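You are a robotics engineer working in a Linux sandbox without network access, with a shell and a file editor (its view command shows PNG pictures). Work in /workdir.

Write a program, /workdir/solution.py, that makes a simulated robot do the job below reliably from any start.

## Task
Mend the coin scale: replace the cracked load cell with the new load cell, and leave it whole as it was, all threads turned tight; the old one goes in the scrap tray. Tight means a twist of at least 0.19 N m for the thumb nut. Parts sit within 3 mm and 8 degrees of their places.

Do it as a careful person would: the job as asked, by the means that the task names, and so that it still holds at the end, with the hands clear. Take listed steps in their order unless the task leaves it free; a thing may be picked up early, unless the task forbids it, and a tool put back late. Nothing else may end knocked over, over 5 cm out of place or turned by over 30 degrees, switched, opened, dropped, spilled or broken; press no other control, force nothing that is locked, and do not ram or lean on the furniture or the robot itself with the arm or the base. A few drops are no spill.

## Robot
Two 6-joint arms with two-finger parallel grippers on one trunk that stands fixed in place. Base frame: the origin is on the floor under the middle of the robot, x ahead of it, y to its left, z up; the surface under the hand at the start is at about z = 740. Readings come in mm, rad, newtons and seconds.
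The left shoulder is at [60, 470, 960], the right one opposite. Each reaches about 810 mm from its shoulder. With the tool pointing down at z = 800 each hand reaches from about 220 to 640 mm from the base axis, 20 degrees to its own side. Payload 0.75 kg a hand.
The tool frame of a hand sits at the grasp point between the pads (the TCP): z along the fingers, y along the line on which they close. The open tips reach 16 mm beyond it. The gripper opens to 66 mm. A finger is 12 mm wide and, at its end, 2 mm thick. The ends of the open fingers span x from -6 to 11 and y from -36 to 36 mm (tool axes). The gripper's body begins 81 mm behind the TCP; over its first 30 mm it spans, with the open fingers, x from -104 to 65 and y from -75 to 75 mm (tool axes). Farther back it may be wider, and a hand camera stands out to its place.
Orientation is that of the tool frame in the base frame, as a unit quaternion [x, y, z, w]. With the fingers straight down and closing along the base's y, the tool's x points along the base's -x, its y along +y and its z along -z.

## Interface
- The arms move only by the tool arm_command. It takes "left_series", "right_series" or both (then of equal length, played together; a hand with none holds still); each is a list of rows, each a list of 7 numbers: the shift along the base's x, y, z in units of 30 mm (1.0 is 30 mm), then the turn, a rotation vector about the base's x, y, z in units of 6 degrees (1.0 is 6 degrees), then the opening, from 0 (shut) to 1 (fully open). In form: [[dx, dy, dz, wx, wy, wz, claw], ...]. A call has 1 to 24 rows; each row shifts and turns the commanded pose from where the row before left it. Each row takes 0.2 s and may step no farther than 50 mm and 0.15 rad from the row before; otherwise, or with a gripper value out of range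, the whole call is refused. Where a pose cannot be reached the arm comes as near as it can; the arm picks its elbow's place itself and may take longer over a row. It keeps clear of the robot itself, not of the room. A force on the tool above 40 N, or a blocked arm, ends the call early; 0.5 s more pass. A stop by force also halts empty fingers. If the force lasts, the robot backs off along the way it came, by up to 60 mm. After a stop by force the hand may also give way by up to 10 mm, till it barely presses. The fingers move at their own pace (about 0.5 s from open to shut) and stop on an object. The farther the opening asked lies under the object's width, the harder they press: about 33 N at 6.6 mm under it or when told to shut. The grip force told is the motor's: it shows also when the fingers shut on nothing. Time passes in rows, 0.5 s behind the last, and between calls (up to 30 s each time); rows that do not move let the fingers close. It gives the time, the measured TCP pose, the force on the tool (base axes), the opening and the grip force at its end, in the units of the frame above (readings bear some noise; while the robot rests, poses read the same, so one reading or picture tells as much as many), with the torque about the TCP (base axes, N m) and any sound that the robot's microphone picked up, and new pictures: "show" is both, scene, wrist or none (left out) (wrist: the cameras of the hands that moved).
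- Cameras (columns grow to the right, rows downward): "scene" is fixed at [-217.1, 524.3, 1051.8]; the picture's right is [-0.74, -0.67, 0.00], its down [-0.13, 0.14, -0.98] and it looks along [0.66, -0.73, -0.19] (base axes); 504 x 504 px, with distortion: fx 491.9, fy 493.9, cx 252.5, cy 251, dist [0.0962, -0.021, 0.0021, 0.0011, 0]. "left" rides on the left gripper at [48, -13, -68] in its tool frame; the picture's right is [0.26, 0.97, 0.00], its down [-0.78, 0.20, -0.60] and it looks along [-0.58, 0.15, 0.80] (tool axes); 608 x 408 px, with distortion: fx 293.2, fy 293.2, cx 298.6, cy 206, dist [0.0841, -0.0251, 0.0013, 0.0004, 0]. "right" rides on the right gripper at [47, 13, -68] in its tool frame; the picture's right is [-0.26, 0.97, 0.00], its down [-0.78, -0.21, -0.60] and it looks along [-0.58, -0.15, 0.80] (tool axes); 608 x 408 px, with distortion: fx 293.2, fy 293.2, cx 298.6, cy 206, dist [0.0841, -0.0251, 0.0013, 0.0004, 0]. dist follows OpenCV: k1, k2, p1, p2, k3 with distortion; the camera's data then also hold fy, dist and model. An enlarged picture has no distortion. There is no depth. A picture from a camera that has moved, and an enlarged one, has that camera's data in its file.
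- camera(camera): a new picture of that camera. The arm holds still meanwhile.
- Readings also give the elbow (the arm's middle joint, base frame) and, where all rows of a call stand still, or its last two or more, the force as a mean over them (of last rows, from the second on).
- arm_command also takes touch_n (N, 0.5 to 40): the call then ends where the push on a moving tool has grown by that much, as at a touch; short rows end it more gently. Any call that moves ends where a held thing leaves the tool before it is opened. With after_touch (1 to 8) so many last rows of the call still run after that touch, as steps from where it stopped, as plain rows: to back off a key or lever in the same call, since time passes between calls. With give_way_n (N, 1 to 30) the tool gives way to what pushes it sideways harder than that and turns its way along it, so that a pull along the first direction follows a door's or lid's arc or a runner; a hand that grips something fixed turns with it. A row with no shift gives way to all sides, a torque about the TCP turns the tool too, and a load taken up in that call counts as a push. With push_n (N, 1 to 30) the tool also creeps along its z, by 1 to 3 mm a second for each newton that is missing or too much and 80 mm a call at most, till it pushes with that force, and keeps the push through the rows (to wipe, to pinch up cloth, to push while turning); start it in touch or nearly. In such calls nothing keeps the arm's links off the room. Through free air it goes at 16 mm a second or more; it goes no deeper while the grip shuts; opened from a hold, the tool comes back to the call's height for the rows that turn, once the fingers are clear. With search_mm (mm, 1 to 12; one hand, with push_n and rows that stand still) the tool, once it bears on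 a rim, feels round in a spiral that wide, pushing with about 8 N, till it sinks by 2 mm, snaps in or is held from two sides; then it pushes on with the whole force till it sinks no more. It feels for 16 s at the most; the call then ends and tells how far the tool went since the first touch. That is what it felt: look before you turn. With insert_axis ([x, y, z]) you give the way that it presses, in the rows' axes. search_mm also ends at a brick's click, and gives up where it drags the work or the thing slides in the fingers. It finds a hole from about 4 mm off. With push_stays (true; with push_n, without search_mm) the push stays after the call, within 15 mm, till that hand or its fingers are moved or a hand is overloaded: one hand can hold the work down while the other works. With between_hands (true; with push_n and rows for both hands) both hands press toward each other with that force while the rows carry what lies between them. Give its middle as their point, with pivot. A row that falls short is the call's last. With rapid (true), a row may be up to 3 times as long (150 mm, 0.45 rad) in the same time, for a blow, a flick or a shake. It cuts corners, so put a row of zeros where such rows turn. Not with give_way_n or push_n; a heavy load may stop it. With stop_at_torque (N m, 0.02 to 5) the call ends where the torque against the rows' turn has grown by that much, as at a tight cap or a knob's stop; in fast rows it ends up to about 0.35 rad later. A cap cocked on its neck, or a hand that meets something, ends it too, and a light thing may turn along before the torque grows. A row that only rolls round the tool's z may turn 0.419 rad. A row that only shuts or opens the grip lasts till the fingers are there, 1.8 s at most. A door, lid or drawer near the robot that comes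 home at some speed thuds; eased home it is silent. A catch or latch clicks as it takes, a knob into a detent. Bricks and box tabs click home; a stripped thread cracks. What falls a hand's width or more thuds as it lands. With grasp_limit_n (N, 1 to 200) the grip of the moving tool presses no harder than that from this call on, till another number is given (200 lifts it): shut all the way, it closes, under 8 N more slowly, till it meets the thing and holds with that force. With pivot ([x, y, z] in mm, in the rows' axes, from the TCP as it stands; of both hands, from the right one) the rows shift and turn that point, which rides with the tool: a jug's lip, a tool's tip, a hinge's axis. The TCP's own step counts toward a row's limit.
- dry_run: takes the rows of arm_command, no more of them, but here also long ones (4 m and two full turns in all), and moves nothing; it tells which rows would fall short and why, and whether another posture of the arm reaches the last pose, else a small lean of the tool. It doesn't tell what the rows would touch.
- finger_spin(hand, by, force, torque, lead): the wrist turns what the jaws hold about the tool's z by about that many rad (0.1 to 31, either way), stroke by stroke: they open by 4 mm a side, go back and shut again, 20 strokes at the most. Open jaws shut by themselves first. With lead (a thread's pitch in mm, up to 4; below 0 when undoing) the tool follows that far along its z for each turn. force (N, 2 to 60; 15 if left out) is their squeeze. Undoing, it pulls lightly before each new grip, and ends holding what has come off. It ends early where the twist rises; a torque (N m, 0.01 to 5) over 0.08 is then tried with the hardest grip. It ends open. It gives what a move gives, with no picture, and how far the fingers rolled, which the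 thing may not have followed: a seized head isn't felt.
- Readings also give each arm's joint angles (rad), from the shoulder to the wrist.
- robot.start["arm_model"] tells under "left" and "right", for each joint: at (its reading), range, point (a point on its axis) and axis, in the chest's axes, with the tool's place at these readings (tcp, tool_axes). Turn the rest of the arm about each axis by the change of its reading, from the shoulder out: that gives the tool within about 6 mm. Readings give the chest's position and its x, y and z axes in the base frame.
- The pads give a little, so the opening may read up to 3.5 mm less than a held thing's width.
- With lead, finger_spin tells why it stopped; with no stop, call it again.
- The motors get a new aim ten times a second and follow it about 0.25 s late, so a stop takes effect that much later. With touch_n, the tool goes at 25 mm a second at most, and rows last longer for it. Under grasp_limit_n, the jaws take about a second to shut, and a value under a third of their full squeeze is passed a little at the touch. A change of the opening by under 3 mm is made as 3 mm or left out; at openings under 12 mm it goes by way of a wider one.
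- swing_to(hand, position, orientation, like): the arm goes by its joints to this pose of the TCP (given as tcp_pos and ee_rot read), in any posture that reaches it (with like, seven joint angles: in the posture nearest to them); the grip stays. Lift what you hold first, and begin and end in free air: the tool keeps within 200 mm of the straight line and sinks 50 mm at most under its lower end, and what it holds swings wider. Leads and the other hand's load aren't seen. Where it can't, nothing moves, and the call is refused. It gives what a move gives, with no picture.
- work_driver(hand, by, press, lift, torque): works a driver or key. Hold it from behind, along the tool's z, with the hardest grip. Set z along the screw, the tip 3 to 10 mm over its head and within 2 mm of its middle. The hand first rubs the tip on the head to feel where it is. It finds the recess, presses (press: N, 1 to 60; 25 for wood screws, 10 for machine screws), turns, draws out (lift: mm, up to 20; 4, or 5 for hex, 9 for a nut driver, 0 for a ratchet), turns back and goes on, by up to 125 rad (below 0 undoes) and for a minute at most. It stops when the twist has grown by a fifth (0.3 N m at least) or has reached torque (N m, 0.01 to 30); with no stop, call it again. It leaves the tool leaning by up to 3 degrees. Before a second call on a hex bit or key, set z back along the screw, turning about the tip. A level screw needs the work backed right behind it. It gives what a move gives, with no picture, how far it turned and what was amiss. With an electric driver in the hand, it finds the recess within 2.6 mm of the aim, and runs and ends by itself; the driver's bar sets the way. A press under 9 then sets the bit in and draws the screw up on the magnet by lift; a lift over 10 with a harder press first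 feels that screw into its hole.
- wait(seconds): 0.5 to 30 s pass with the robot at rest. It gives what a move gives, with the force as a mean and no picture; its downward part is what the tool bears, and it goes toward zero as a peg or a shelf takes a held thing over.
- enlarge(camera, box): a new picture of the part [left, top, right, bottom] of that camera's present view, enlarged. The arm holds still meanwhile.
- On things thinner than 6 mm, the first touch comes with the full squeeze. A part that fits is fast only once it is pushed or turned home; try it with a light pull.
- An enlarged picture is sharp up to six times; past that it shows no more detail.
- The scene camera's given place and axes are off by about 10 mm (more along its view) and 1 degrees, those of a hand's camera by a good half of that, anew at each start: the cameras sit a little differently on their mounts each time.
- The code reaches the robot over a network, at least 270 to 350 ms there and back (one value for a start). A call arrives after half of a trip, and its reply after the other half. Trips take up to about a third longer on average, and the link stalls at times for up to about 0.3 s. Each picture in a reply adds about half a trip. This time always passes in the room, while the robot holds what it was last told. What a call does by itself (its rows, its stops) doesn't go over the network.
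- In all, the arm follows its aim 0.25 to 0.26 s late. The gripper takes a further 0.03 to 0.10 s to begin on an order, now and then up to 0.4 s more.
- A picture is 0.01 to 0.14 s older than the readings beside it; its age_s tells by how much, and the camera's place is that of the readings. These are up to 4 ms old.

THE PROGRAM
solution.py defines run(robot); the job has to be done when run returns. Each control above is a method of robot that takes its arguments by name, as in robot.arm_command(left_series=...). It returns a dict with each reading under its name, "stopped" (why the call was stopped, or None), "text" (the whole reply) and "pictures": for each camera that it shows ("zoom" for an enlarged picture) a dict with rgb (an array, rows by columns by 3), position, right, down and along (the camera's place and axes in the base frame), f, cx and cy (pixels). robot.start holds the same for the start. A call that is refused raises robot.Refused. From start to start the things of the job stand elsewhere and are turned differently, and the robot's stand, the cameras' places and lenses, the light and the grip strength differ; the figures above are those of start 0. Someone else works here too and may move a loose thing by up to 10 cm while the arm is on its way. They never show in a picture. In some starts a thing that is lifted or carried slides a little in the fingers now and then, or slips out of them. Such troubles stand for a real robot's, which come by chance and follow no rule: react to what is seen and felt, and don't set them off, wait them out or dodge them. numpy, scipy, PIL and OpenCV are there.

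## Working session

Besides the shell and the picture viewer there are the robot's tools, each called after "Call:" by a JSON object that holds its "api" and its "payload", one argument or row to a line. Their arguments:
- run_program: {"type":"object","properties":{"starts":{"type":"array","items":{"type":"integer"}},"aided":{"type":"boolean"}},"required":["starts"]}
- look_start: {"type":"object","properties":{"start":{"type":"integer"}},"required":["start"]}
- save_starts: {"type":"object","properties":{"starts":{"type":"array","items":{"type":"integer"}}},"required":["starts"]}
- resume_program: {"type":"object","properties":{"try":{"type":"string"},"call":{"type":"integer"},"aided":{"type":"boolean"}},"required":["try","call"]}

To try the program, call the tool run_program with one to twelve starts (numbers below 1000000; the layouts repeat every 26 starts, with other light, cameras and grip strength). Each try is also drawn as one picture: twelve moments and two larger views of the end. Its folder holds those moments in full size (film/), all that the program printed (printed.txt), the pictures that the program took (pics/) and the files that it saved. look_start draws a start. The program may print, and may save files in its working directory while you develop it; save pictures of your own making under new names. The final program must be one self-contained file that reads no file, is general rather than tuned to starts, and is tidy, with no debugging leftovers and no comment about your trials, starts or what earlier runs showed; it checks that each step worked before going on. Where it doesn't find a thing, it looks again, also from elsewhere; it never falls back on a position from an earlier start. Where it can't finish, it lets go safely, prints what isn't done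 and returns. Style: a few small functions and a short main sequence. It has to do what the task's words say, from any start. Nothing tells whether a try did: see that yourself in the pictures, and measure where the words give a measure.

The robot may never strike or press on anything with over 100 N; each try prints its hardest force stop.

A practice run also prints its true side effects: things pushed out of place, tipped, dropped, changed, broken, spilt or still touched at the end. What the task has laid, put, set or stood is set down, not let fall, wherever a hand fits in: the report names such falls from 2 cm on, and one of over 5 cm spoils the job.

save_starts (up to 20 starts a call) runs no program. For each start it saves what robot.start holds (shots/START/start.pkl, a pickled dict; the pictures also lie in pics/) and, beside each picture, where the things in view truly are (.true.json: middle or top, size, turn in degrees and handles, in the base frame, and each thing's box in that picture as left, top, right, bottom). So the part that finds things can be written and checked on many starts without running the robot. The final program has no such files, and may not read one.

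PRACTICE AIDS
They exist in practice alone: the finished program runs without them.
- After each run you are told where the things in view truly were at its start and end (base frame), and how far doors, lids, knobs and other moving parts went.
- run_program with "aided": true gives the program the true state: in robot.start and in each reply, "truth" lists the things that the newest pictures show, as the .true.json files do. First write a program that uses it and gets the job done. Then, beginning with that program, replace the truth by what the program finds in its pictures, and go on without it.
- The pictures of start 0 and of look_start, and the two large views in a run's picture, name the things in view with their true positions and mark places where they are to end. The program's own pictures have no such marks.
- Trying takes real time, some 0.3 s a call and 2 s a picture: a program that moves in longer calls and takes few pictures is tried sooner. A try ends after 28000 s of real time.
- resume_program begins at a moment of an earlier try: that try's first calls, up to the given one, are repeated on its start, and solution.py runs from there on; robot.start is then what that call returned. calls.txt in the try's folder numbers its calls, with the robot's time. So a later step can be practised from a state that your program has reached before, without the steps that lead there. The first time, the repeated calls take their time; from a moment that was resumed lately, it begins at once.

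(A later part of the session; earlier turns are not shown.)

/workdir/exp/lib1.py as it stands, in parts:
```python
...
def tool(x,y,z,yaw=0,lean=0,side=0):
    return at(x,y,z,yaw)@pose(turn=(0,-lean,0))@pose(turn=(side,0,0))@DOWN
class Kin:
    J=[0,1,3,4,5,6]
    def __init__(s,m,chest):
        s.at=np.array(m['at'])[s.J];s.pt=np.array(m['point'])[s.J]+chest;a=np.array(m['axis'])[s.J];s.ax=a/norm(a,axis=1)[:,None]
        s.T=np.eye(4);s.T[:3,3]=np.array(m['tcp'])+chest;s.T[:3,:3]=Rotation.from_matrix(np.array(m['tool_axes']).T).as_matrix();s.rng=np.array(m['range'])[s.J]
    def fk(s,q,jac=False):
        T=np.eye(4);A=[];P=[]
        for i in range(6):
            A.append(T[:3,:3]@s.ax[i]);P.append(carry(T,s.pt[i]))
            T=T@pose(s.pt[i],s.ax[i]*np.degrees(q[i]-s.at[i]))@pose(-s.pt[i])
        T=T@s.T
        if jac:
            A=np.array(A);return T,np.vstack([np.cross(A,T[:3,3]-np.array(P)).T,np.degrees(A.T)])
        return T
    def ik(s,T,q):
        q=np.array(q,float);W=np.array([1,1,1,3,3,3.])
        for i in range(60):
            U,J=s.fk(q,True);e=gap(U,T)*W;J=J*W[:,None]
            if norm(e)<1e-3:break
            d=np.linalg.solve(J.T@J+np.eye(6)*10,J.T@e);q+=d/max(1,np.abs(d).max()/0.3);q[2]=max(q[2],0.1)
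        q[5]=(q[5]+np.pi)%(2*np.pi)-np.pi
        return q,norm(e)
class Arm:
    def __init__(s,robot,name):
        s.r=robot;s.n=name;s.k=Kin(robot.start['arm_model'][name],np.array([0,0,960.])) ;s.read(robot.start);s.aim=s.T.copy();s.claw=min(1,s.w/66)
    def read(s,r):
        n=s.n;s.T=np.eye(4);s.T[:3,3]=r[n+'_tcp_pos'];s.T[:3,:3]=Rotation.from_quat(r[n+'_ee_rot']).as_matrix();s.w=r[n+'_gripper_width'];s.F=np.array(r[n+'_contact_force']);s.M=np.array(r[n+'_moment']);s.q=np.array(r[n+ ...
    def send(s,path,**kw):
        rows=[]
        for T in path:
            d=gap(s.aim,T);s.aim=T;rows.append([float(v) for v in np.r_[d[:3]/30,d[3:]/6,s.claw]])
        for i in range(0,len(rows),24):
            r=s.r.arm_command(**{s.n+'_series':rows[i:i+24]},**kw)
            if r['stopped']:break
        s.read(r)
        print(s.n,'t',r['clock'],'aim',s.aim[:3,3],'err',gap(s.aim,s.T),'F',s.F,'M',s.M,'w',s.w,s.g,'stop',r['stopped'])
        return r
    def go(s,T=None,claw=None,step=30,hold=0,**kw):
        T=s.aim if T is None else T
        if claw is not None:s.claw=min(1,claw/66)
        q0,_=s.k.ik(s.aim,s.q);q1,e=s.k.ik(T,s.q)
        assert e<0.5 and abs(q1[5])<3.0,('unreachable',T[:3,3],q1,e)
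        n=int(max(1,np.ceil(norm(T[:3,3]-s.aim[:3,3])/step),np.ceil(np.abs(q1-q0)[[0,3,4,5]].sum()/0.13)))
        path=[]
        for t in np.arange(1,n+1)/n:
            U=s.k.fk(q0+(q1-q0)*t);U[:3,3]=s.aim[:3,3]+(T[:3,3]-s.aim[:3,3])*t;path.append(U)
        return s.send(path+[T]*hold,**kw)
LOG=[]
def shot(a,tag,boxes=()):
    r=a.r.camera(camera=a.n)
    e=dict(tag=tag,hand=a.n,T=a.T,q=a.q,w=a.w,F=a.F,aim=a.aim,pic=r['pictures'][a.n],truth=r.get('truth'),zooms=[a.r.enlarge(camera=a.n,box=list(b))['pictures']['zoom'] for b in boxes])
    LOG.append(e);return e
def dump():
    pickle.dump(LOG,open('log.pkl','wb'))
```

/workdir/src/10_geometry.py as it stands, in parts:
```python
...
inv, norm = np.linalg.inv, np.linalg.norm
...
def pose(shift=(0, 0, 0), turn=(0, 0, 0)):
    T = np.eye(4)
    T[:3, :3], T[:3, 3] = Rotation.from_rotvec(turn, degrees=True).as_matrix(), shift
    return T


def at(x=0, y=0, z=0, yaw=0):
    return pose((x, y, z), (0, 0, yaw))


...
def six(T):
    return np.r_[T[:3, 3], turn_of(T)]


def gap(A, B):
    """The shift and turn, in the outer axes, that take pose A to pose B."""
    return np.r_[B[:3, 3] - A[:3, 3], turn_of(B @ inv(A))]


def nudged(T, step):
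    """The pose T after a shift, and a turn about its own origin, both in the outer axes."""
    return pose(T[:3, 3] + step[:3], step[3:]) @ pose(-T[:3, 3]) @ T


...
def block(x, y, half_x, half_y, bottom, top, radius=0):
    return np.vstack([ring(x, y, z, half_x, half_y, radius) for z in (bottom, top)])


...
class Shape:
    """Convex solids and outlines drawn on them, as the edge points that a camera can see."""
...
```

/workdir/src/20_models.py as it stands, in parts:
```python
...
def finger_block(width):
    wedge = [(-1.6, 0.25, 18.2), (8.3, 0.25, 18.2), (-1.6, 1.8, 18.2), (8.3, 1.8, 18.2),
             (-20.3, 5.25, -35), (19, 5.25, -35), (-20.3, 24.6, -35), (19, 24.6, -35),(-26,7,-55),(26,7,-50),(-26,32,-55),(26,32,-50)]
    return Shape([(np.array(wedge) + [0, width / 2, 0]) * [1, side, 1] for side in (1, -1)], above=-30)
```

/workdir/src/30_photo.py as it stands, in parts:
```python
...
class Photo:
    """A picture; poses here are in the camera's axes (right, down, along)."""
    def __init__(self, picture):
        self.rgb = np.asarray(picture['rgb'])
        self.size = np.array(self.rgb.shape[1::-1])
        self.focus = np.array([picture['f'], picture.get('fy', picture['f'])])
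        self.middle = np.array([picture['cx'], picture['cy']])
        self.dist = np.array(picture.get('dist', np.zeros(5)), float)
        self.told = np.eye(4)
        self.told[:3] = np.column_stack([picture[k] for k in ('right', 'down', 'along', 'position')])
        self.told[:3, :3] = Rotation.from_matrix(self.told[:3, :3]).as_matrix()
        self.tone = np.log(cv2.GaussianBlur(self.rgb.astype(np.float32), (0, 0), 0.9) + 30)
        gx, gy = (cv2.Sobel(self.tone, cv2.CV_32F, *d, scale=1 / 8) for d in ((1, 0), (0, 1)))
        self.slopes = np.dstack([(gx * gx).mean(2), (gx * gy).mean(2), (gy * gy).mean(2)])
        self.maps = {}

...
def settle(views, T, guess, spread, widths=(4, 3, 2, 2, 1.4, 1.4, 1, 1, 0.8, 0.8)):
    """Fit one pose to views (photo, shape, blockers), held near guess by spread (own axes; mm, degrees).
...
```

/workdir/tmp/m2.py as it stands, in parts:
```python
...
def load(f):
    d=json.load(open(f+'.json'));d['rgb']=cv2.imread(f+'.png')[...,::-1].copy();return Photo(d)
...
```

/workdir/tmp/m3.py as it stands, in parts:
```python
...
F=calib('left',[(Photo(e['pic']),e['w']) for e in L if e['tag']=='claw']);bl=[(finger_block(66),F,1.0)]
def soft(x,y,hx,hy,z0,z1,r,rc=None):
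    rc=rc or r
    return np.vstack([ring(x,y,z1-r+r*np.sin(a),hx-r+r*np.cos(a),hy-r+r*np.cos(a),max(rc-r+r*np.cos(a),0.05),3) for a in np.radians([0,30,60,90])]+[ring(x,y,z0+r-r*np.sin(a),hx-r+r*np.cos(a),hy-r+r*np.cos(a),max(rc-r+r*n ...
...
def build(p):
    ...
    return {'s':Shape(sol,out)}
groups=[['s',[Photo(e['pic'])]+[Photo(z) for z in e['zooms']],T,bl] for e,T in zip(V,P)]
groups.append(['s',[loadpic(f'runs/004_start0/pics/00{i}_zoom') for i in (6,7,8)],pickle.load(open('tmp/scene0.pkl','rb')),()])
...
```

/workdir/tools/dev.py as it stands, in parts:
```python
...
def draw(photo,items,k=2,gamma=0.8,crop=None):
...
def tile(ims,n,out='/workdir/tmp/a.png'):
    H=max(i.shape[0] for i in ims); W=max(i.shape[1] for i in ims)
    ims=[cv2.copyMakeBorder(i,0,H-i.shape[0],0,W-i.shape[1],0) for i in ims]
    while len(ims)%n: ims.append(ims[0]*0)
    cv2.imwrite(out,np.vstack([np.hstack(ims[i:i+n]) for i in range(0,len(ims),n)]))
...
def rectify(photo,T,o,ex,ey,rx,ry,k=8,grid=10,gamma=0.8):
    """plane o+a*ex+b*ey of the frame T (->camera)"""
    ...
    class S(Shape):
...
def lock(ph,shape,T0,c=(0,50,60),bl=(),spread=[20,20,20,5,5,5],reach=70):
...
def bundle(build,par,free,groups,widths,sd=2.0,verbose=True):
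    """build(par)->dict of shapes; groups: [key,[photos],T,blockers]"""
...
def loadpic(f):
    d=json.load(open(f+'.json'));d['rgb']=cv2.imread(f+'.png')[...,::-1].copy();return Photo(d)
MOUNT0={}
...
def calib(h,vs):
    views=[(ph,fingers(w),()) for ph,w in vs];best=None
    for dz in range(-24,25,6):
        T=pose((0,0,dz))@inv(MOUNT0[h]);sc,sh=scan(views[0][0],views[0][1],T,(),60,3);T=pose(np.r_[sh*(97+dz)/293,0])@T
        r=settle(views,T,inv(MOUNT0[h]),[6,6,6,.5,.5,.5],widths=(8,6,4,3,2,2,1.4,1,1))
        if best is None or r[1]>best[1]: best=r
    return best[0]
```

View /workdir/tmp/a.png

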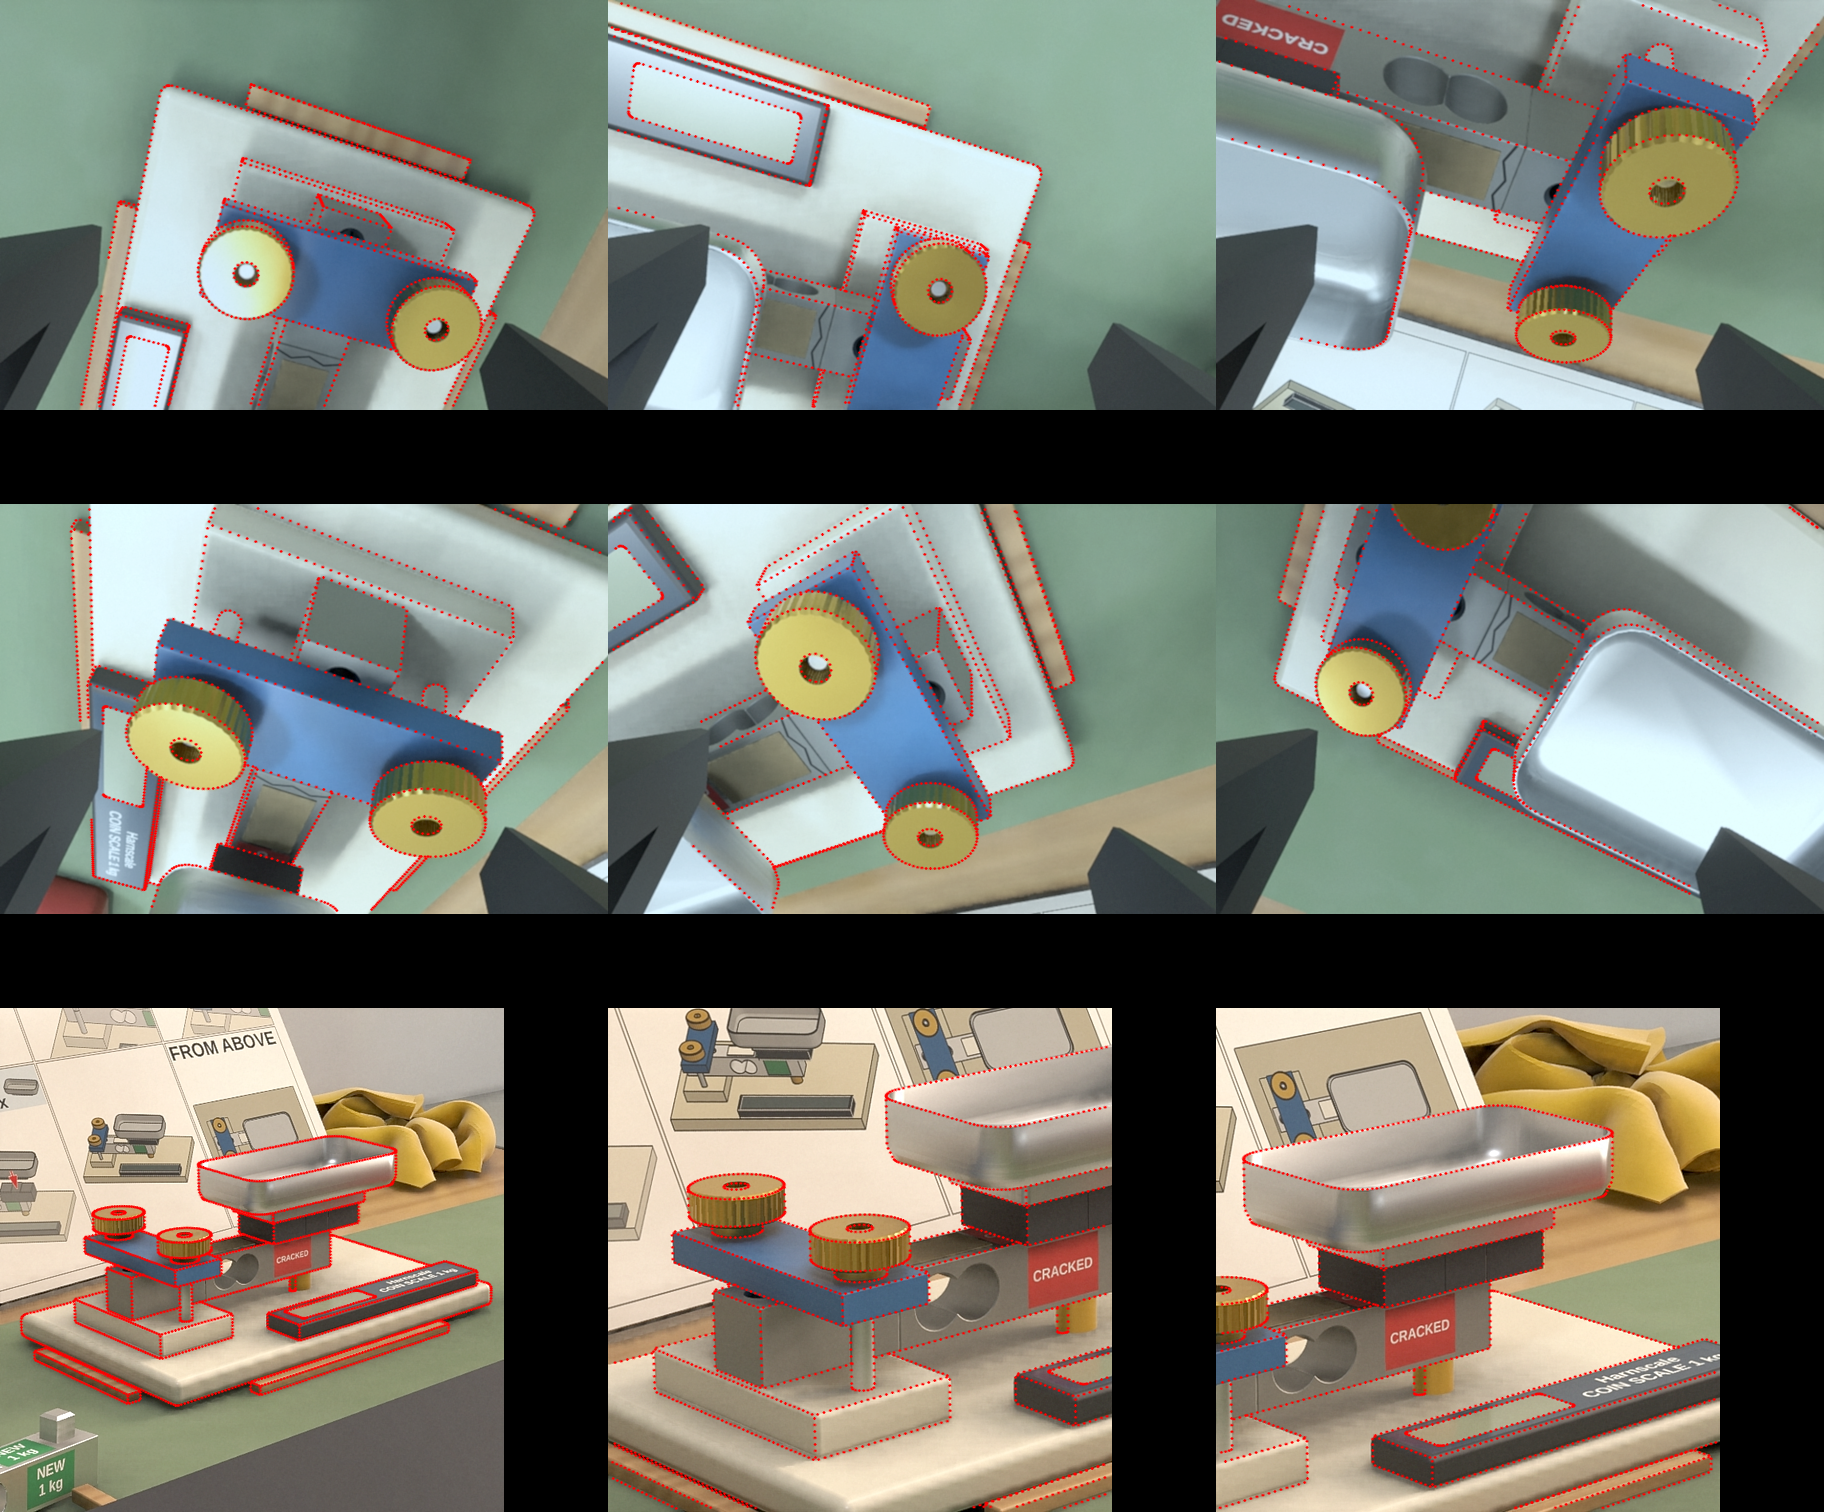

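```bash
cd /workdir; python3 - <<'E'
s=open('src/30_photo.py').read()
s=s.replace("""        self.tone = np.log(cv2.GaussianBlur(self.rgb.astype(np.float32), (0, 0), 0.9) + 30)
        gx, gy = (cv2.Sobel(self.tone, cv2.CV_32F, *d, scale=1 / 8) for d in ((1, 0), (0, 1)))
""","""        self.smooth = cv2.GaussianBlur(self.rgb.astype(np.float32), (0, 0), 0.8)
        level = cv2.GaussianBlur(self.smooth, (0, 0), 6) + 30
        gx, gy = (cv2.Sobel(self.smooth, cv2.CV_32F, *d, scale=1 / 8) / level for d in ((1, 0), (0, 1)))
""")
open('src/30_photo.py','w').write(s)
s=open('exp/lib1.py').read()
s=s.replace("        print(s.n,'t'","        say(s.n,'t'").replace("DOWN=","_f=open('log.txt','w')\ndef say(*a): print(*a,file=_f,flush=True)\nDOWN=",1)
open('exp/lib1.py','w').write(s)
E
cat > exp/e4.py <<'E'
def run(robot):
    A={n:Arm(robot,n) for n in ('left','right')}
    b=np.array([t for t in robot.start['truth'] if t['name']=='coin scale base'][0]['centre'] if isinstance(robot.start['truth'],list) else [t for t in robot.start['truth']['things'] if t['name']=='coin scale base'][0]['centre'])
    LOG.append(dict(tag='info',base=b,model=robot.start['arm_model']))
    rng=np.random.default_rng(1)
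    for n,s in (('right',-1),('left',1)): A[n].go(tool(300,s*330,1000,-45*s))
    for n,s in (('right',-1),('left',1)):
        a=A[n]
        a.go(tool(330,s*280,930,-90*s,-25),hold=2)
        for c in (66,40,15):
            a.go(claw=c,hold=3);shot(a,'claw')
        a.go(claw=66,hold=2)
        k=0
        while k<26:
            p=b+[rng.uniform(-190,30),s*rng.uniform(-60,260),0];p[2]=rng.uniform(875,930)
            d=b+[0,rng.uniform(-30,60),0]-p;yaw=np.degrees(np.arctan2(d[1],d[0]))+rng.uniform(-15,15)
            want=np.degrees(np.arctan2(norm(d[:2])+48,-d[2]+67));lean=np.clip(want-36+rng.uniform(-20,5),-20,25)
            T=tool(*p,yaw,lean,rng.uniform(-8,8));q,e=a.k.ik(T,a.q)
            if e>0.1 or q[2]<0.4 or abs(q[5])>2.6: continue
            a.go(T,hold=2);shot(a,'v');k+=1
            if k%6==0:
                for j in range(2):
                    a.go(nudged(a.aim,np.r_[rng.uniform(-5,5,3),0,0,0]),hold=1);shot(a,'v')
        a.go(tool(300,s*330,1000,-45*s))
    dump()
E
cat src/10_geometry.py exp/lib1.py exp/e4.py > solution.py
```

```text
(no output)
```

Call:
{"api": "run_program", "payload": {
  "starts": [0,6,3],
  "aided": true
}}

```text
start 0: the program ran to its end; ended at 294 s after 159 calls; force stops 0; side effects: none; picture: runs/011_start0/film.png
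truly, at the start (base frame, mm): new load cell middle [348.0, 222.0, 769.0], turned -78.0 degrees; clamp plate middle [458.0, 52.0, 803.0], turned -90.0 degrees; scoop carrier middle [458.0, -45.0, 809.0], turned -90.0 degrees; coin scoop middle [458.0, -45.0, 825.0], turned -90.0 degrees; thumb nut middle [430.0, 52.0, 814.0], turned -90.0 degrees; thumb nut middle [486.0, 52.0, 814.0], turned -90.0 degrees; cracked load cell middle [458.0, 7.0, 793.0], turned -90.0 degrees; scrap top [343.0, -270.0, 753.0], turned -90.0 degrees; scrap tray middle [343.0, -270.0, 764.0], turned -90.0 degrees; repair job board middle [413.0, -20.0, 747.0], turned -90.0 degrees; coin scale base middle [458.0, -20.0, 783.0], turned -90.0 degrees; leaflet middle [700.0, -14.0, 873.0], turned -86.0 degrees
truly, at the end (base frame, mm): new load cell middle [348.0, 222.0, 769.0], turned -78.0 degrees; clamp plate middle [458.0, 52.0, 803.0], turned -90.0 degrees; scoop carrier middle [458.0, -45.0, 809.0], turned -90.0 degrees; coin scoop middle [458.0, -45.0, 825.0], turned -90.0 degrees; thumb nut middle [430.0, 52.0, 814.0], turned -90.0 degrees; thumb nut middle [486.0, 52.0, 814.0], turned -90.0 degrees; cracked load cell middle [458.0, 7.0, 793.0], turned -90.0 degrees; scrap top [343.0, -270.0, 753.0], turned -90.0 degrees; scrap tray middle [343.0, -270.0, 764.0], turned -90.0 degrees; repair job board middle [413.0, -20.0, 747.0], turned -90.0 degrees; coin scale base middle [458.0, -20.0, 783.0], turned -90.0 degrees

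start 6: the program ran to its end; ended at 314 s after 162 calls; force stops 0; side effects: none; picture: runs/011_start6/film.png
truly, at the start (base frame, mm): new load cell middle [370.0, 145.0, 765.0], turned -12.0 degrees; clamp plate middle [458.0, 2.0, 803.0], turned -90.0 degrees; scoop carrier middle [458.0, -95.0, 809.0], turned -90.0 degrees; coin scoop middle [458.0, -95.0, 825.0], turned -90.0 degrees; thumb nut middle [430.0, 2.0, 814.0], turned -90.0 degrees; thumb nut middle [486.0, 2.0, 814.0], turned -90.0 degrees; cracked load cell middle [458.0, -43.0, 793.0], turned -90.0 degrees; scrap top [343.0, -320.0, 753.0], turned -90.0 degrees; scrap tray middle [343.0, -320.0, 764.0], turned -90.0 degrees; coin scale base middle [458.0, -70.0, 783.0], turned -90.0 degrees; repair job board middle [413.0, -70.0, 747.0], turned -90.0 degrees; leaflet middle [719.0, -70.0, 873.0], turned -89.0 degrees
truly, at the end (base frame, mm): new load cell middle [370.0, 145.0, 765.0], turned -12.0 degrees; clamp plate middle [458.0, 2.0, 803.0], turned -90.0 degrees; scoop carrier middle [458.0, -95.0, 809.0], turned -90.0 degrees; coin scoop middle [458.0, -95.0, 825.0], turned -90.0 degrees; thumb nut middle [430.0, 2.0, 814.0], turned -90.0 degrees; thumb nut middle [486.0, 2.0, 814.0], turned -90.0 degrees; cracked load cell middle [458.0, -43.0, 793.0], turned -90.0 degrees; scrap top [343.0, -320.0, 753.0], turned -90.0 degrees; scrap tray middle [343.0, -320.0, 764.0], turned -90.0 degrees; repair job board middle [413.0, -70.0, 747.0], turned -90.0 degrees; coin scale base middle [458.0, -70.0, 783.0], turned -90.0 degrees

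start 3: the program ran to its end; ended at 333 s after 164 calls; force stops 0; side effects: none; picture: runs/011_start3/film.png
truly, at the start (base frame, mm): new load cell middle [441.0, 256.0, 765.0], turned -151.0 degrees; clamp plate middle [458.0, 102.0, 803.0], turned -90.0 degrees; scoop carrier middle [458.0, 5.0, 809.0], turned -90.0 degrees; coin scoop middle [458.0, 5.0, 825.0], turned -90.0 degrees; thumb nut middle [430.0, 102.0, 814.0], turned -90.0 degrees; thumb nut middle [486.0, 102.0, 814.0], turned -90.0 degrees; cracked load cell middle [458.0, 57.0, 793.0], turned -90.0 degrees; scrap top [343.0, -220.0, 753.0], turned -90.0 degrees; scrap tray middle [343.0, -220.0, 764.0], turned -90.0 degrees; repair job board middle [413.0, 30.0, 747.0], turned -90.0 degrees; coin scale base middle [458.0, 30.0, 783.0], turned -90.0 degrees
truly, at the end (base frame, mm): new load cell middle [441.0, 256.0, 765.0], turned -151.0 degrees; clamp plate middle [458.0, 102.0, 803.0], turned -90.0 degrees; scoop carrier middle [458.0, 5.0, 809.0], turned -90.0 degrees; coin scoop middle [458.0, 5.0, 825.0], turned -90.0 degrees; thumb nut middle [430.0, 102.0, 814.0], turned -90.0 degrees; thumb nut middle [486.0, 102.0, 814.0], turned -90.0 degrees; cracked load cell middle [458.0, 57.0, 793.0], turned -90.0 degrees; scrap top [343.0, -220.0, 753.0], turned -90.0 degrees; scrap tray middle [343.0, -220.0, 764.0], turned -90.0 degrees; repair job board middle [413.0, 30.0, 747.0], turned -90.0 degrees; coin scale base middle [458.0, 30.0, 783.0], turned -90.0 degrees
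```

```bash
cd /workdir; python3 - <<'E'
s=open('tmp/m3.py').read()
a=s.index('def soft(');b=s.index('groups=[[')
open('tools/pmodel.py','w').write(s[a:b])
E
cat > tmp/m4.py <<'E'
exec(open('/workdir/tools/dev.py').read());exec(open('tools/pmodel.py').read())
par=pickle.load(open('tmp/ba1.pkl','rb'))[0];par['str']=5;par['sty']=-25;sh=build(par)['s']
out={}
for run in sys.argv[1:]:
    L=pickle.load(open(f'runs/{run}/log.pkl','rb'));S=at(*L[0]['base'][:2],749)
    for h in ('left','right'):
        E=[e for e in L[1:] if e['hand']==h]
        F=calib(h,[(Photo(e['pic']),e['w']) for e in E if e['tag']=='claw']);bl=[(finger_block(66),F,1.0)]
        print(run,h,six(inv(MOUNT0[h])@inv(F)))
        rec=[]
        for e in E:
            if e['tag']!='v':continue
            ph=Photo(e['pic']);T0=F@inv(e['T'])@S
            T,share,sd=lock(ph,sh,T0,bl=bl,reach=50)
            true=S@inv(T)@F
            rec.append(dict(T=e['T'],q=e['q'],true=true,share=share,sd=sd,cam=T,aim=e['aim'],told=ph.told,F=e['F']))
        out[run,h]=dict(rec=rec,F=F,model=L[0]['model'][h])
        print(np.array([r['share'] for r in rec]),flush=True)
pickle.dump(out,open('tmp/err_%s.pkl'%sys.argv[1],'wb'))
E
(OMP_NUM_THREADS=1 python3 tmp/m4.py 011_start0 011_start3 > tmp/o1 & OMP_NUM_THREADS=1 python3 tmp/m4.py 011_start6 > tmp/o2; wait); cat tmp/o1 tmp/o2
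```

```text
011_start0 left [-1.34  4.3  13.84 -0.51  0.18  0.44]
[0.81 0.8  0.81 0.79 0.81 0.8  0.79 0.79 0.78 0.81 0.82 0.76 0.82 0.8  0.8  0.8  0.8  0.78 0.82 0.8  0.83 0.8  0.8  0.8  0.81 0.77 0.79 0.82 0.78 0.8  0.8  0.8  0.81 0.81]
011_start0 right [ -2.35   1.46 -11.24  -0.01   0.44   0.01]
[0.78 0.79 0.81 0.79 0.75 0.83 0.82 0.82 0.78 0.8  0.77 0.76 0.82 0.82 0.81 0.81 0.83 0.77 0.81 0.83 0.76 0.84 0.83 0.83 0.82 0.78 0.82 0.78 0.78 0.81 0.81 0.81 0.83 0.79]
011_start3 left [ 2.38  4.54 -0.81  0.26 -0.26 -0.53]
[0.77 0.74 0.78 0.74 0.78 0.76 0.75 0.76 0.7  0.77 0.73 0.76 0.78 0.76 0.75 0.75 0.73 0.79 0.79 0.77 0.76 0.75 0.76 0.76 0.75 0.78 0.73 0.75 0.76 0.74 0.74 0.74 0.78 0.73]
011_start3 right [ 3.03 -1.15  0.64  0.61  0.1  -0.52]
[0.77 0.78 0.8  0.79 0.75 0.82 0.83 0.82 0.8  0.76 0.76 0.82 0.81 0.84 0.83 0.84 0.77 0.81 0.75 0.76 0.82 0.82 0.82 0.82 0.82 0.76 0.78 0.8  0.81 0.78 0.78 0.78 0.82 0.81]
011_start6 left [ 2.31  0.66  0.61  0.17 -0.26  0.01]
[0.81 0.78 0.81 0.82 0.8  0.81 0.81 0.81 0.81 0.81 0.81 0.78 0.82 0.8  0.8  0.8  0.81 0.8  0.82 0.81 0.8  0.83 0.82 0.82 0.79 0.81 0.83 0.79 0.81 0.81 0.81 0.81 0.79 0.81]
011_start6 right [ 2.28 -3.13 -6.74  0.88  0.16 -0.02]
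[0.8  0.81 0.82 0.82 0.79 0.84 0.84 0.84 0.8  0.81 0.83 0.79 0.8  0.8  0.8  0.8  0.81 0.84 0.8  0.85 0.81 0.81 0.82 0.82 0.84 0.79 0.82 0.85 0.81 0.82 0.82 0.82 0.8  0.84]
```

```bash
cd /workdir; cat > tmp/m5.py <<'E'
exec(open('/workdir/tools/dev.py').read())
s=open('exp/lib1.py').read();exec(s[s.index('class Kin'):s.index('class Arm')])
D={**pickle.load(open('tmp/err_011_start0.pkl','rb')),**pickle.load(open('tmp/err_011_start6.pkl','rb'))}
for key,d in D.items():
    k=Kin(d['model'],np.array([0,0,960.]));rec=d['rec']
    E=np.array([gap(r['T'],r['true']) for r in rec]);print(key,'err mean',E.mean(0),'sd',E.std(0))
    print('  fk vs reading',np.abs([gap(k.fk(r['q']),r['T']) for r in rec]).max(0),' told cam sd',np.std([six(inv(r['T'])@r['told'])[:3] for r in rec],0))
    Q=np.array([k.ik(r['T'],r['q'])[0] for r in rec])
    def adj(T):
        R=T[:3,:3];M=np.zeros((6,6));M[:3,:3]=R;M[3:,3:]=R;return M
    for name in ('offset','offset+tool','offset+tool+base','all+grav'):
        A=[]
        for r,q in zip(rec,Q):
            T,J=k.fk(q,True);cols=[J]
            if name!='offset': cols.append(adj(T))
            if 'base' in name or 'all' in name:
                B=np.eye(6);p=T[:3,3]-[60,470 if key[1]=='left' else -470,960]
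                for i in range(3): B[:3,3+i]=np.radians(np.cross(np.eye(3)[i],p))
                cols.append(B)
            if 'grav' in name:
                w=T[:3,3]-T[:3,2]*130;Jw=J[:3]+np.cross(np.radians(J[3:].T),w-T[:3,3]).T
                cols.append(J[:,1:5]*Jw[2,1:5]/500)
            A.append(np.hstack(cols))
        A=np.array(A);W=np.array([1,1,1,3,3,3.]);n=A.shape[2]
        sd=np.r_[[0.05]*6,[2,2,2,1,1,1],[2,2,2,.3,.3,.3],[0.05]*4][:n]
        M=np.vstack([(A*W[:,None]).reshape(-1,n),np.diag(0.5/sd)]);x=np.linalg.lstsq(M,np.r_[(E*W).ravel(),np.zeros(n)],rcond=None)[0]
        R=E-A@x;print('  ',name,'res',R.std(0),'dq(mrad)',(x[:6]*1000).round(),x[6:18].round(1),(x[18:]*1000).round())
    Rq=np.array([np.linalg.solve(k.fk(q,True)[1],r) for q,r in zip(Q,R)])*1000;print('   joint res sd',Rq.std(0))
E
python3 tmp/m5.py
```

```text
('011_start0', 'left') err mean [ 3.58 10.    1.44  0.73  3.98 -0.51] sd [1.76 2.27 2.34 1.01 0.55 0.81]
  fk vs reading [0.67 0.83 0.74 0.14 0.15 0.2 ]  told cam sd [0.36 0.19 0.2 ]
   offset res [0.69 1.95 0.8  0.22 0.24 0.13] dq(mrad) [-40.  12. -27.  58.  69. -70.] [] []
   offset+tool res [0.56 1.43 1.02 0.25 0.17 0.12] dq(mrad) [-37.   9. -16.  59.  58. -60.] [-1.2  1.8 -1.3 -0.1  0.3  0.4] []
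   offset+tool+base res [0.34 0.24 0.44 0.1  0.13 0.1 ] dq(mrad) [-22.  -0.   2.  58.  55. -47.] [-0.2  0.4 -1.4 -0.2  0.1  0.3  9.8  0.9 -0.3 -0.2 -0.1  0. ] []
   all+grav res [0.32 0.23 0.44 0.09 0.13 0.1 ] dq(mrad) [-22.   4.  -0.  58.  54. -47.] [-0.2  0.4 -1.5 -0.2  0.1  0.3  9.8  0.9  0.3 -0.2 -0.1  0. ] [  3.  -6. -28.  28.]
   joint res sd [1.46 1.96 3.92 4.27 4.04 5.37]
('011_start0', 'right') err mean [ 0.9  -1.59  1.44 -0.11  0.3  -1.98] sd [0.89 0.64 0.9  0.29 0.47 0.09]
  fk vs reading [0.55 0.6  0.7  0.15 0.18 0.18]  told cam sd [0.35 0.24 0.19]
   offset res [0.72 0.71 0.99 0.22 0.29 0.11] dq(mrad) [-4. -0. -5.  1. 10. 31.] [] []
   offset+tool res [0.68 0.49 0.88 0.17 0.3  0.09] dq(mrad) [-4.  2. -3.  3.  8. 27.] [-0.7 -0.3 -1.6  0.2 -0.1  0.2] []
   offset+tool+base res [0.6  0.48 0.83 0.18 0.26 0.08] dq(mrad) [-1. 14. -4.  2.  5. 30.] [-1.1  0.2 -1.1  0.3  0.1  0.2  0.3 -2.3  0.9  0.6 -0.3 -0. ] []
   all+grav res [0.62 0.49 0.82 0.14 0.23 0.08] dq(mrad) [ -2.  25. -13.   2.   2.  29.] [-1.5  0.2 -0.8  0.3 -0.   0.2 -0.7 -2.9  3.1  0.4 -0.2 -0. ] [  9. -11.  26. -42.]
   joint res sd [ 2.29  9.48 19.21  4.25 13.25  5.41]
('011_start3', 'left') err mean [4.59 8.36 2.29 0.73 3.73 2.67] sd [1.87 2.56 2.68 0.96 0.33 0.59]
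  fk vs reading [0.64 0.52 0.69 0.13 0.14 0.19]  told cam sd [0.3  0.52 0.26]
   offset res [1.07 2.17 1.35 0.28 0.23 0.2 ] dq(mrad) [-36.  16. -36.  41.  75.  -2.] [] []
   offset+tool res [1.1  1.68 1.62 0.3  0.2  0.17] dq(mrad) [-34.  15. -29.  42.  67.  -1.] [-1.1  1.2 -1.6 -0.1  0.1  0. ] []
   offset+tool+base res [0.38 0.26 0.71 0.13 0.14 0.13] dq(mrad) [-19.  -3.   2.  40.  58.  12.] [-0.   0.1 -2.2 -0.3 -0.  -0.1 11.5 -0.8 -0.2 -0.2  0.1  0. ] []
   all+grav res [0.36 0.26 0.71 0.12 0.14 0.13] dq(mrad) [-19.   0.  -0.  40.  57.  12.] [-0.   0.1 -2.5 -0.3 -0.  -0.1 11.6 -0.9 -0.1 -0.2  0.1  0. ] [ 2. -6. -8. 25.]
   joint res sd [1.82 1.93 2.89 4.31 3.63 5.61]
('011_start3', 'right') err mean [ 3.16 -5.5   0.71 -2.13  0.53  2.96] sd [1.77 1.05 0.96 0.5  0.36 0.45]
  fk vs reading [0.58 0.49 0.69 0.15 0.18 0.13]  told cam sd [0.28 0.25 0.2 ]
   offset res [0.7  1.75 0.95 0.22 0.29 0.12] dq(mrad) [ -6.  13. -25. -18.  45. -52.] [] []
   offset+tool res [0.5  0.76 0.93 0.24 0.27 0.1 ] dq(mrad) [ -5.   8. -11. -17.  35. -46.] [-2.2 -1.3 -1.6  0.   0.3 -0.3] []
   offset+tool+base res [0.49 0.47 0.68 0.16 0.23 0.11] dq(mrad) [  3.  12.  -4. -20.  34. -38.] [-1.3 -0.1 -0.9  0.4  0.2 -0.3  5.5 -1.1  1.7  0.6  0.2  0. ] []
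   all+grav res [0.54 0.45 0.69 0.14 0.2  0.1 ] dq(mrad) [  3.  16.  -6. -20.  34. -38.] [-1.4 -0.  -0.2  0.3  0.2 -0.3  5.  -1.6  2.8  0.5  0.1  0. ] [  2.   1. -11. -95.]
   joint res sd [2.13 3.69 7.61 3.03 7.97 4.  ]
('011_start6', 'left') err mean [ 0.24 -0.61  1.25  0.98 -0.84 -3.16] sd [0.5  0.49 0.73 0.39 0.35 0.2 ]
  fk vs reading [0.73 0.73 0.66 0.16 0.11 0.18]  told cam sd [0.23 0.36 0.2 ]
   offset res [0.41 0.39 0.49 0.2  0.1  0.1 ] dq(mrad) [  7.   4. -12. -19.  13. -44.] [] []
   offset+tool res [0.29 0.22 0.56 0.1  0.1  0.09] dq(mrad) [  6.   7. -12. -16.  12. -41.] [-0.2 -0.2 -1.5 -0.2 -0.1  0.3] []
   offset+tool+base res [0.27 0.18 0.43 0.09 0.1  0.09] dq(mrad) [  5.   9.  -8. -18.  11. -41.] [ 0.3  0.  -1.3 -0.3 -0.1  0.3  0.3 -1.3 -0.3 -0.3 -0.1 -0. ] []
   all+grav res [0.25 0.19 0.43 0.08 0.1  0.09] dq(mrad) [  5.  11.  -7. -17.  11. -41.] [ 0.2  0.  -1.2 -0.3 -0.1  0.3  0.3 -1.2  0.2 -0.4 -0.1 -0. ] [  1.   1. -23.  17.]
   joint res sd [1.15 3.81 7.96 1.84 5.83 2.85]
('011_start6', 'right') err mean [ 1.76 -2.8   0.51 -2.3  -0.17 -1.38] sd [1.71 0.94 1.33 0.67 0.96 0.58]
  fk vs reading [0.95 0.48 0.72 0.21 0.15 0.15]  told cam sd [0.47 0.25 0.24]
   offset res [0.74 0.98 0.69 0.28 0.2  0.18] dq(mrad) [  7.   9. -18. -39.  28.  48.] [] []
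   offset+tool res [0.76 0.74 0.88 0.21 0.2  0.11] dq(mrad) [  7.  11. -15. -37.  25.  42.] [-0.4 -0.5 -1.5  0.2  0.   0.3] []
   offset+tool+base res [0.31 0.26 0.45 0.13 0.18 0.09] dq(mrad) [ 11.   0.  -0. -39.  21.  46.] [-0.2 -0.  -0.8  0.3 -0.2  0.3  4.5  1.   2.   0.   0.3  0. ] []
   all+grav res [0.32 0.28 0.44 0.11 0.16 0.09] dq(mrad) [ 10.  11.  -5. -38.  19.  44.] [-0.2 -0.1  0.1  0.4 -0.2  0.3  3.8  1.   3.9  0.1  0.2  0. ] [  5.  -6. -39. -42.]
   joint res sd [1.83 2.02 4.05 3.19 4.34 4.09]
```

```bash
cd /workdir; cat > tmp/m6.py <<'E'
exec(open('/workdir/tools/dev.py').read());exec(open('tools/pmodel.py').read())
par,Ts=pickle.load(open('tmp/ba1.pkl','rb'));par['str']=5;par['sty']=-22
L=pickle.load(open('runs/010_start39/log.pkl','rb'));V=[e for e in L if e['tag']=='v']
F=calib('left',[(Photo(e['pic']),e['w']) for e in L if e['tag']=='claw']);bl=[(finger_block(66),F,1.0)]
groups=[['s',[Photo(z) for z in e['zooms']],T,bl] for e,T in zip(V[:10],Ts)]
groups.append(['s',[loadpic(f'runs/004_start0/pics/00{i}_zoom') for i in (6,7,8)],Ts[-1],()])
D={**pickle.load(open('tmp/err_011_start0.pkl','rb')),**pickle.load(open('tmp/err_011_start6.pkl','rb'))}
for (run,h),d in D.items():
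    L=[e for e in pickle.load(open(f'runs/{run}/log.pkl','rb'))[1:] if e['hand']==h and e['tag']=='v']
    for e,r in list(zip(L,d['rec']))[::4]: groups.append(['s',[Photo(e['pic'])],r['cam'],[(finger_block(66),d['F'],1.0)]])
free=[k for k in par if k not in ('bx','by','cz1')]
par=bundle(build,par,free,groups,(2,1.4,1.4,1,1,1),sd=0.5)
pickle.dump(par,open('tmp/ba2.pkl','wb'))
E
OMP_NUM_THREADS=1 python3 tmp/m6.py > tmp/o1 2>&1 &
cat > tmp/m7.py <<'E'
exec(open('/workdir/tools/dev.py').read())
L=pickle.load(open('runs/010_start39/log.pkl','rb'));V=[e for e in L if e['tag']=='v'][10:]
CELL = Shape([block(0, 0, 11, 65, 0, 22), block(0, -52, 5, 5, 22, 33)])
F=calib('left',[(Photo(e['pic']),e['w']) for e in L if e['tag']=='claw']);bl=[(finger_block(66),F,1.0)]
C=at(433,312,749,69);ims=[];Ts=[]
for e in V:
    ph=Photo(e['pic']);T=lock(ph,CELL,F@inv(e['T'])@C,(0,0,11),bl)[0];zs=[Photo(z) for z in e['zooms']]
    T=settle([(z,CELL,bl) for z in zs+[ph]],T,T,[3]*6)[0];Ts.append(T);ims.append(draw(ph,[(CELL,T,bl)],k=1))
pickle.dump((Ts,F),open('tmp/cellposes.pkl','wb'))
z=loadpic('runs/004_start0/pics/009_zoom');T0=pickle.load(open('tmp/ba1.pkl','rb'))[1][-1]@inv(at(458,-20,749))@at(348,222,753,12)@pose(turn=(-3,0,0))
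T=lock(z,CELL,T0,(0,0,11),spread=[3,3,3,2,2,2])[0];pickle.dump(T,open('tmp/cellscene.pkl','wb'))
a=np.hstack([cv2.resize(i,None,fx=.5,fy=.5) for i in ims])
tile([a,rectify(Photo(V[1]['zooms'][0]),Ts[1],(0,0,22),Y,-X,(-72,72),(-16,16),k=9,grid=5),rectify(Photo(V[0]['zooms'][0]),Ts[0],(0,0,22),Y,-X,(-72,72),(-16,16),k=9,grid=5),rectify(z,T,(-11,0,0),Y,Z,(-72,72),(-2,38),k=9,grid=5)],1)
E
OMP_NUM_THREADS=1 python3 tmp/m7.py; wait; cat tmp/o1
```

```text
2 rms 0.694 maxstep 1.1
1.4 rms 0.581 maxstep 0.63
1.4 rms 0.578 maxstep 0.61
1 rms 0.555 maxstep 0.48
1 rms 0.548 maxstep 0.16
1 rms 0.547 maxstep 0.06
{'b0': (3.08, 0.04), 'b1': (15.68, 0.03), 'br': (3.38, 0.05), 'px': (37.31, 0.02), 'py0': (50.41, 0.02), 'py1': (94.01, 0.02), 'dx0': (-65.63, 0.02), 'dx1': (-40.42, 0.02), 'dy0': (-97.76, 0.05), 'dy1': (30.85, 0.02), 'dz': (24.45, 0.03), 'd0': (16.5, 0.03), 'lx0': (-60.72, 0.03), 'lx1': (-45.44, 0.02), 'ly0': (-25.88, 0.05), 'ly1': (23.94, 0.04), 'lz': (25.01, 0.03), 'c0': (68.32, 0.02), 'c1': (76.0, 0.02), 'cy': (64.53, 0.04), 'cz': (4.36, 0.02), 'e0': (108.87, 0.02), 'e1': (116.0, 0.02), 'ex': (40.71, 0.04), 'plx': (38.82, 0.02), 'ply': (13.85, 0.01), 'plz0': (50.3, 0.03), 'plz1': (58.81, 0.02), 'nr': (12.88, 0.01), 'nz0': (63.67, 0.03), 'nz1': (71.35, 0.02), 'nh': (3.44, 0.02), 'nb': (6.79, 0.07), 'sr': (2.97, 0.03), 'sx': (27.95, 0.01), 'sy': (51.39, 0.02), 'sz': (89.49, 0.02), 'src': (10.28, 0.04), 'sz1': (75.15, 0.07), 'sz2': (71.21, 0.04), 'si': (1.87, 0.04), 'kx': (16.51, 0.09), 'ky': (32.45, 0.09), 'kz': (62.3, 0.05), 'cx': (10.74, 0.01), 'cy0': (-37.85, 0.06), 'cy1': (91.85, 0.02), 'cz0': (27.89, 0.02), 'hx': (14.79, 0.03), 'hy': (30.12, 0.03), 'sty': (-25.0, 0.07), 'str': (5.78, 0.05), 'plyc': (72.0, 0.01)}
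```

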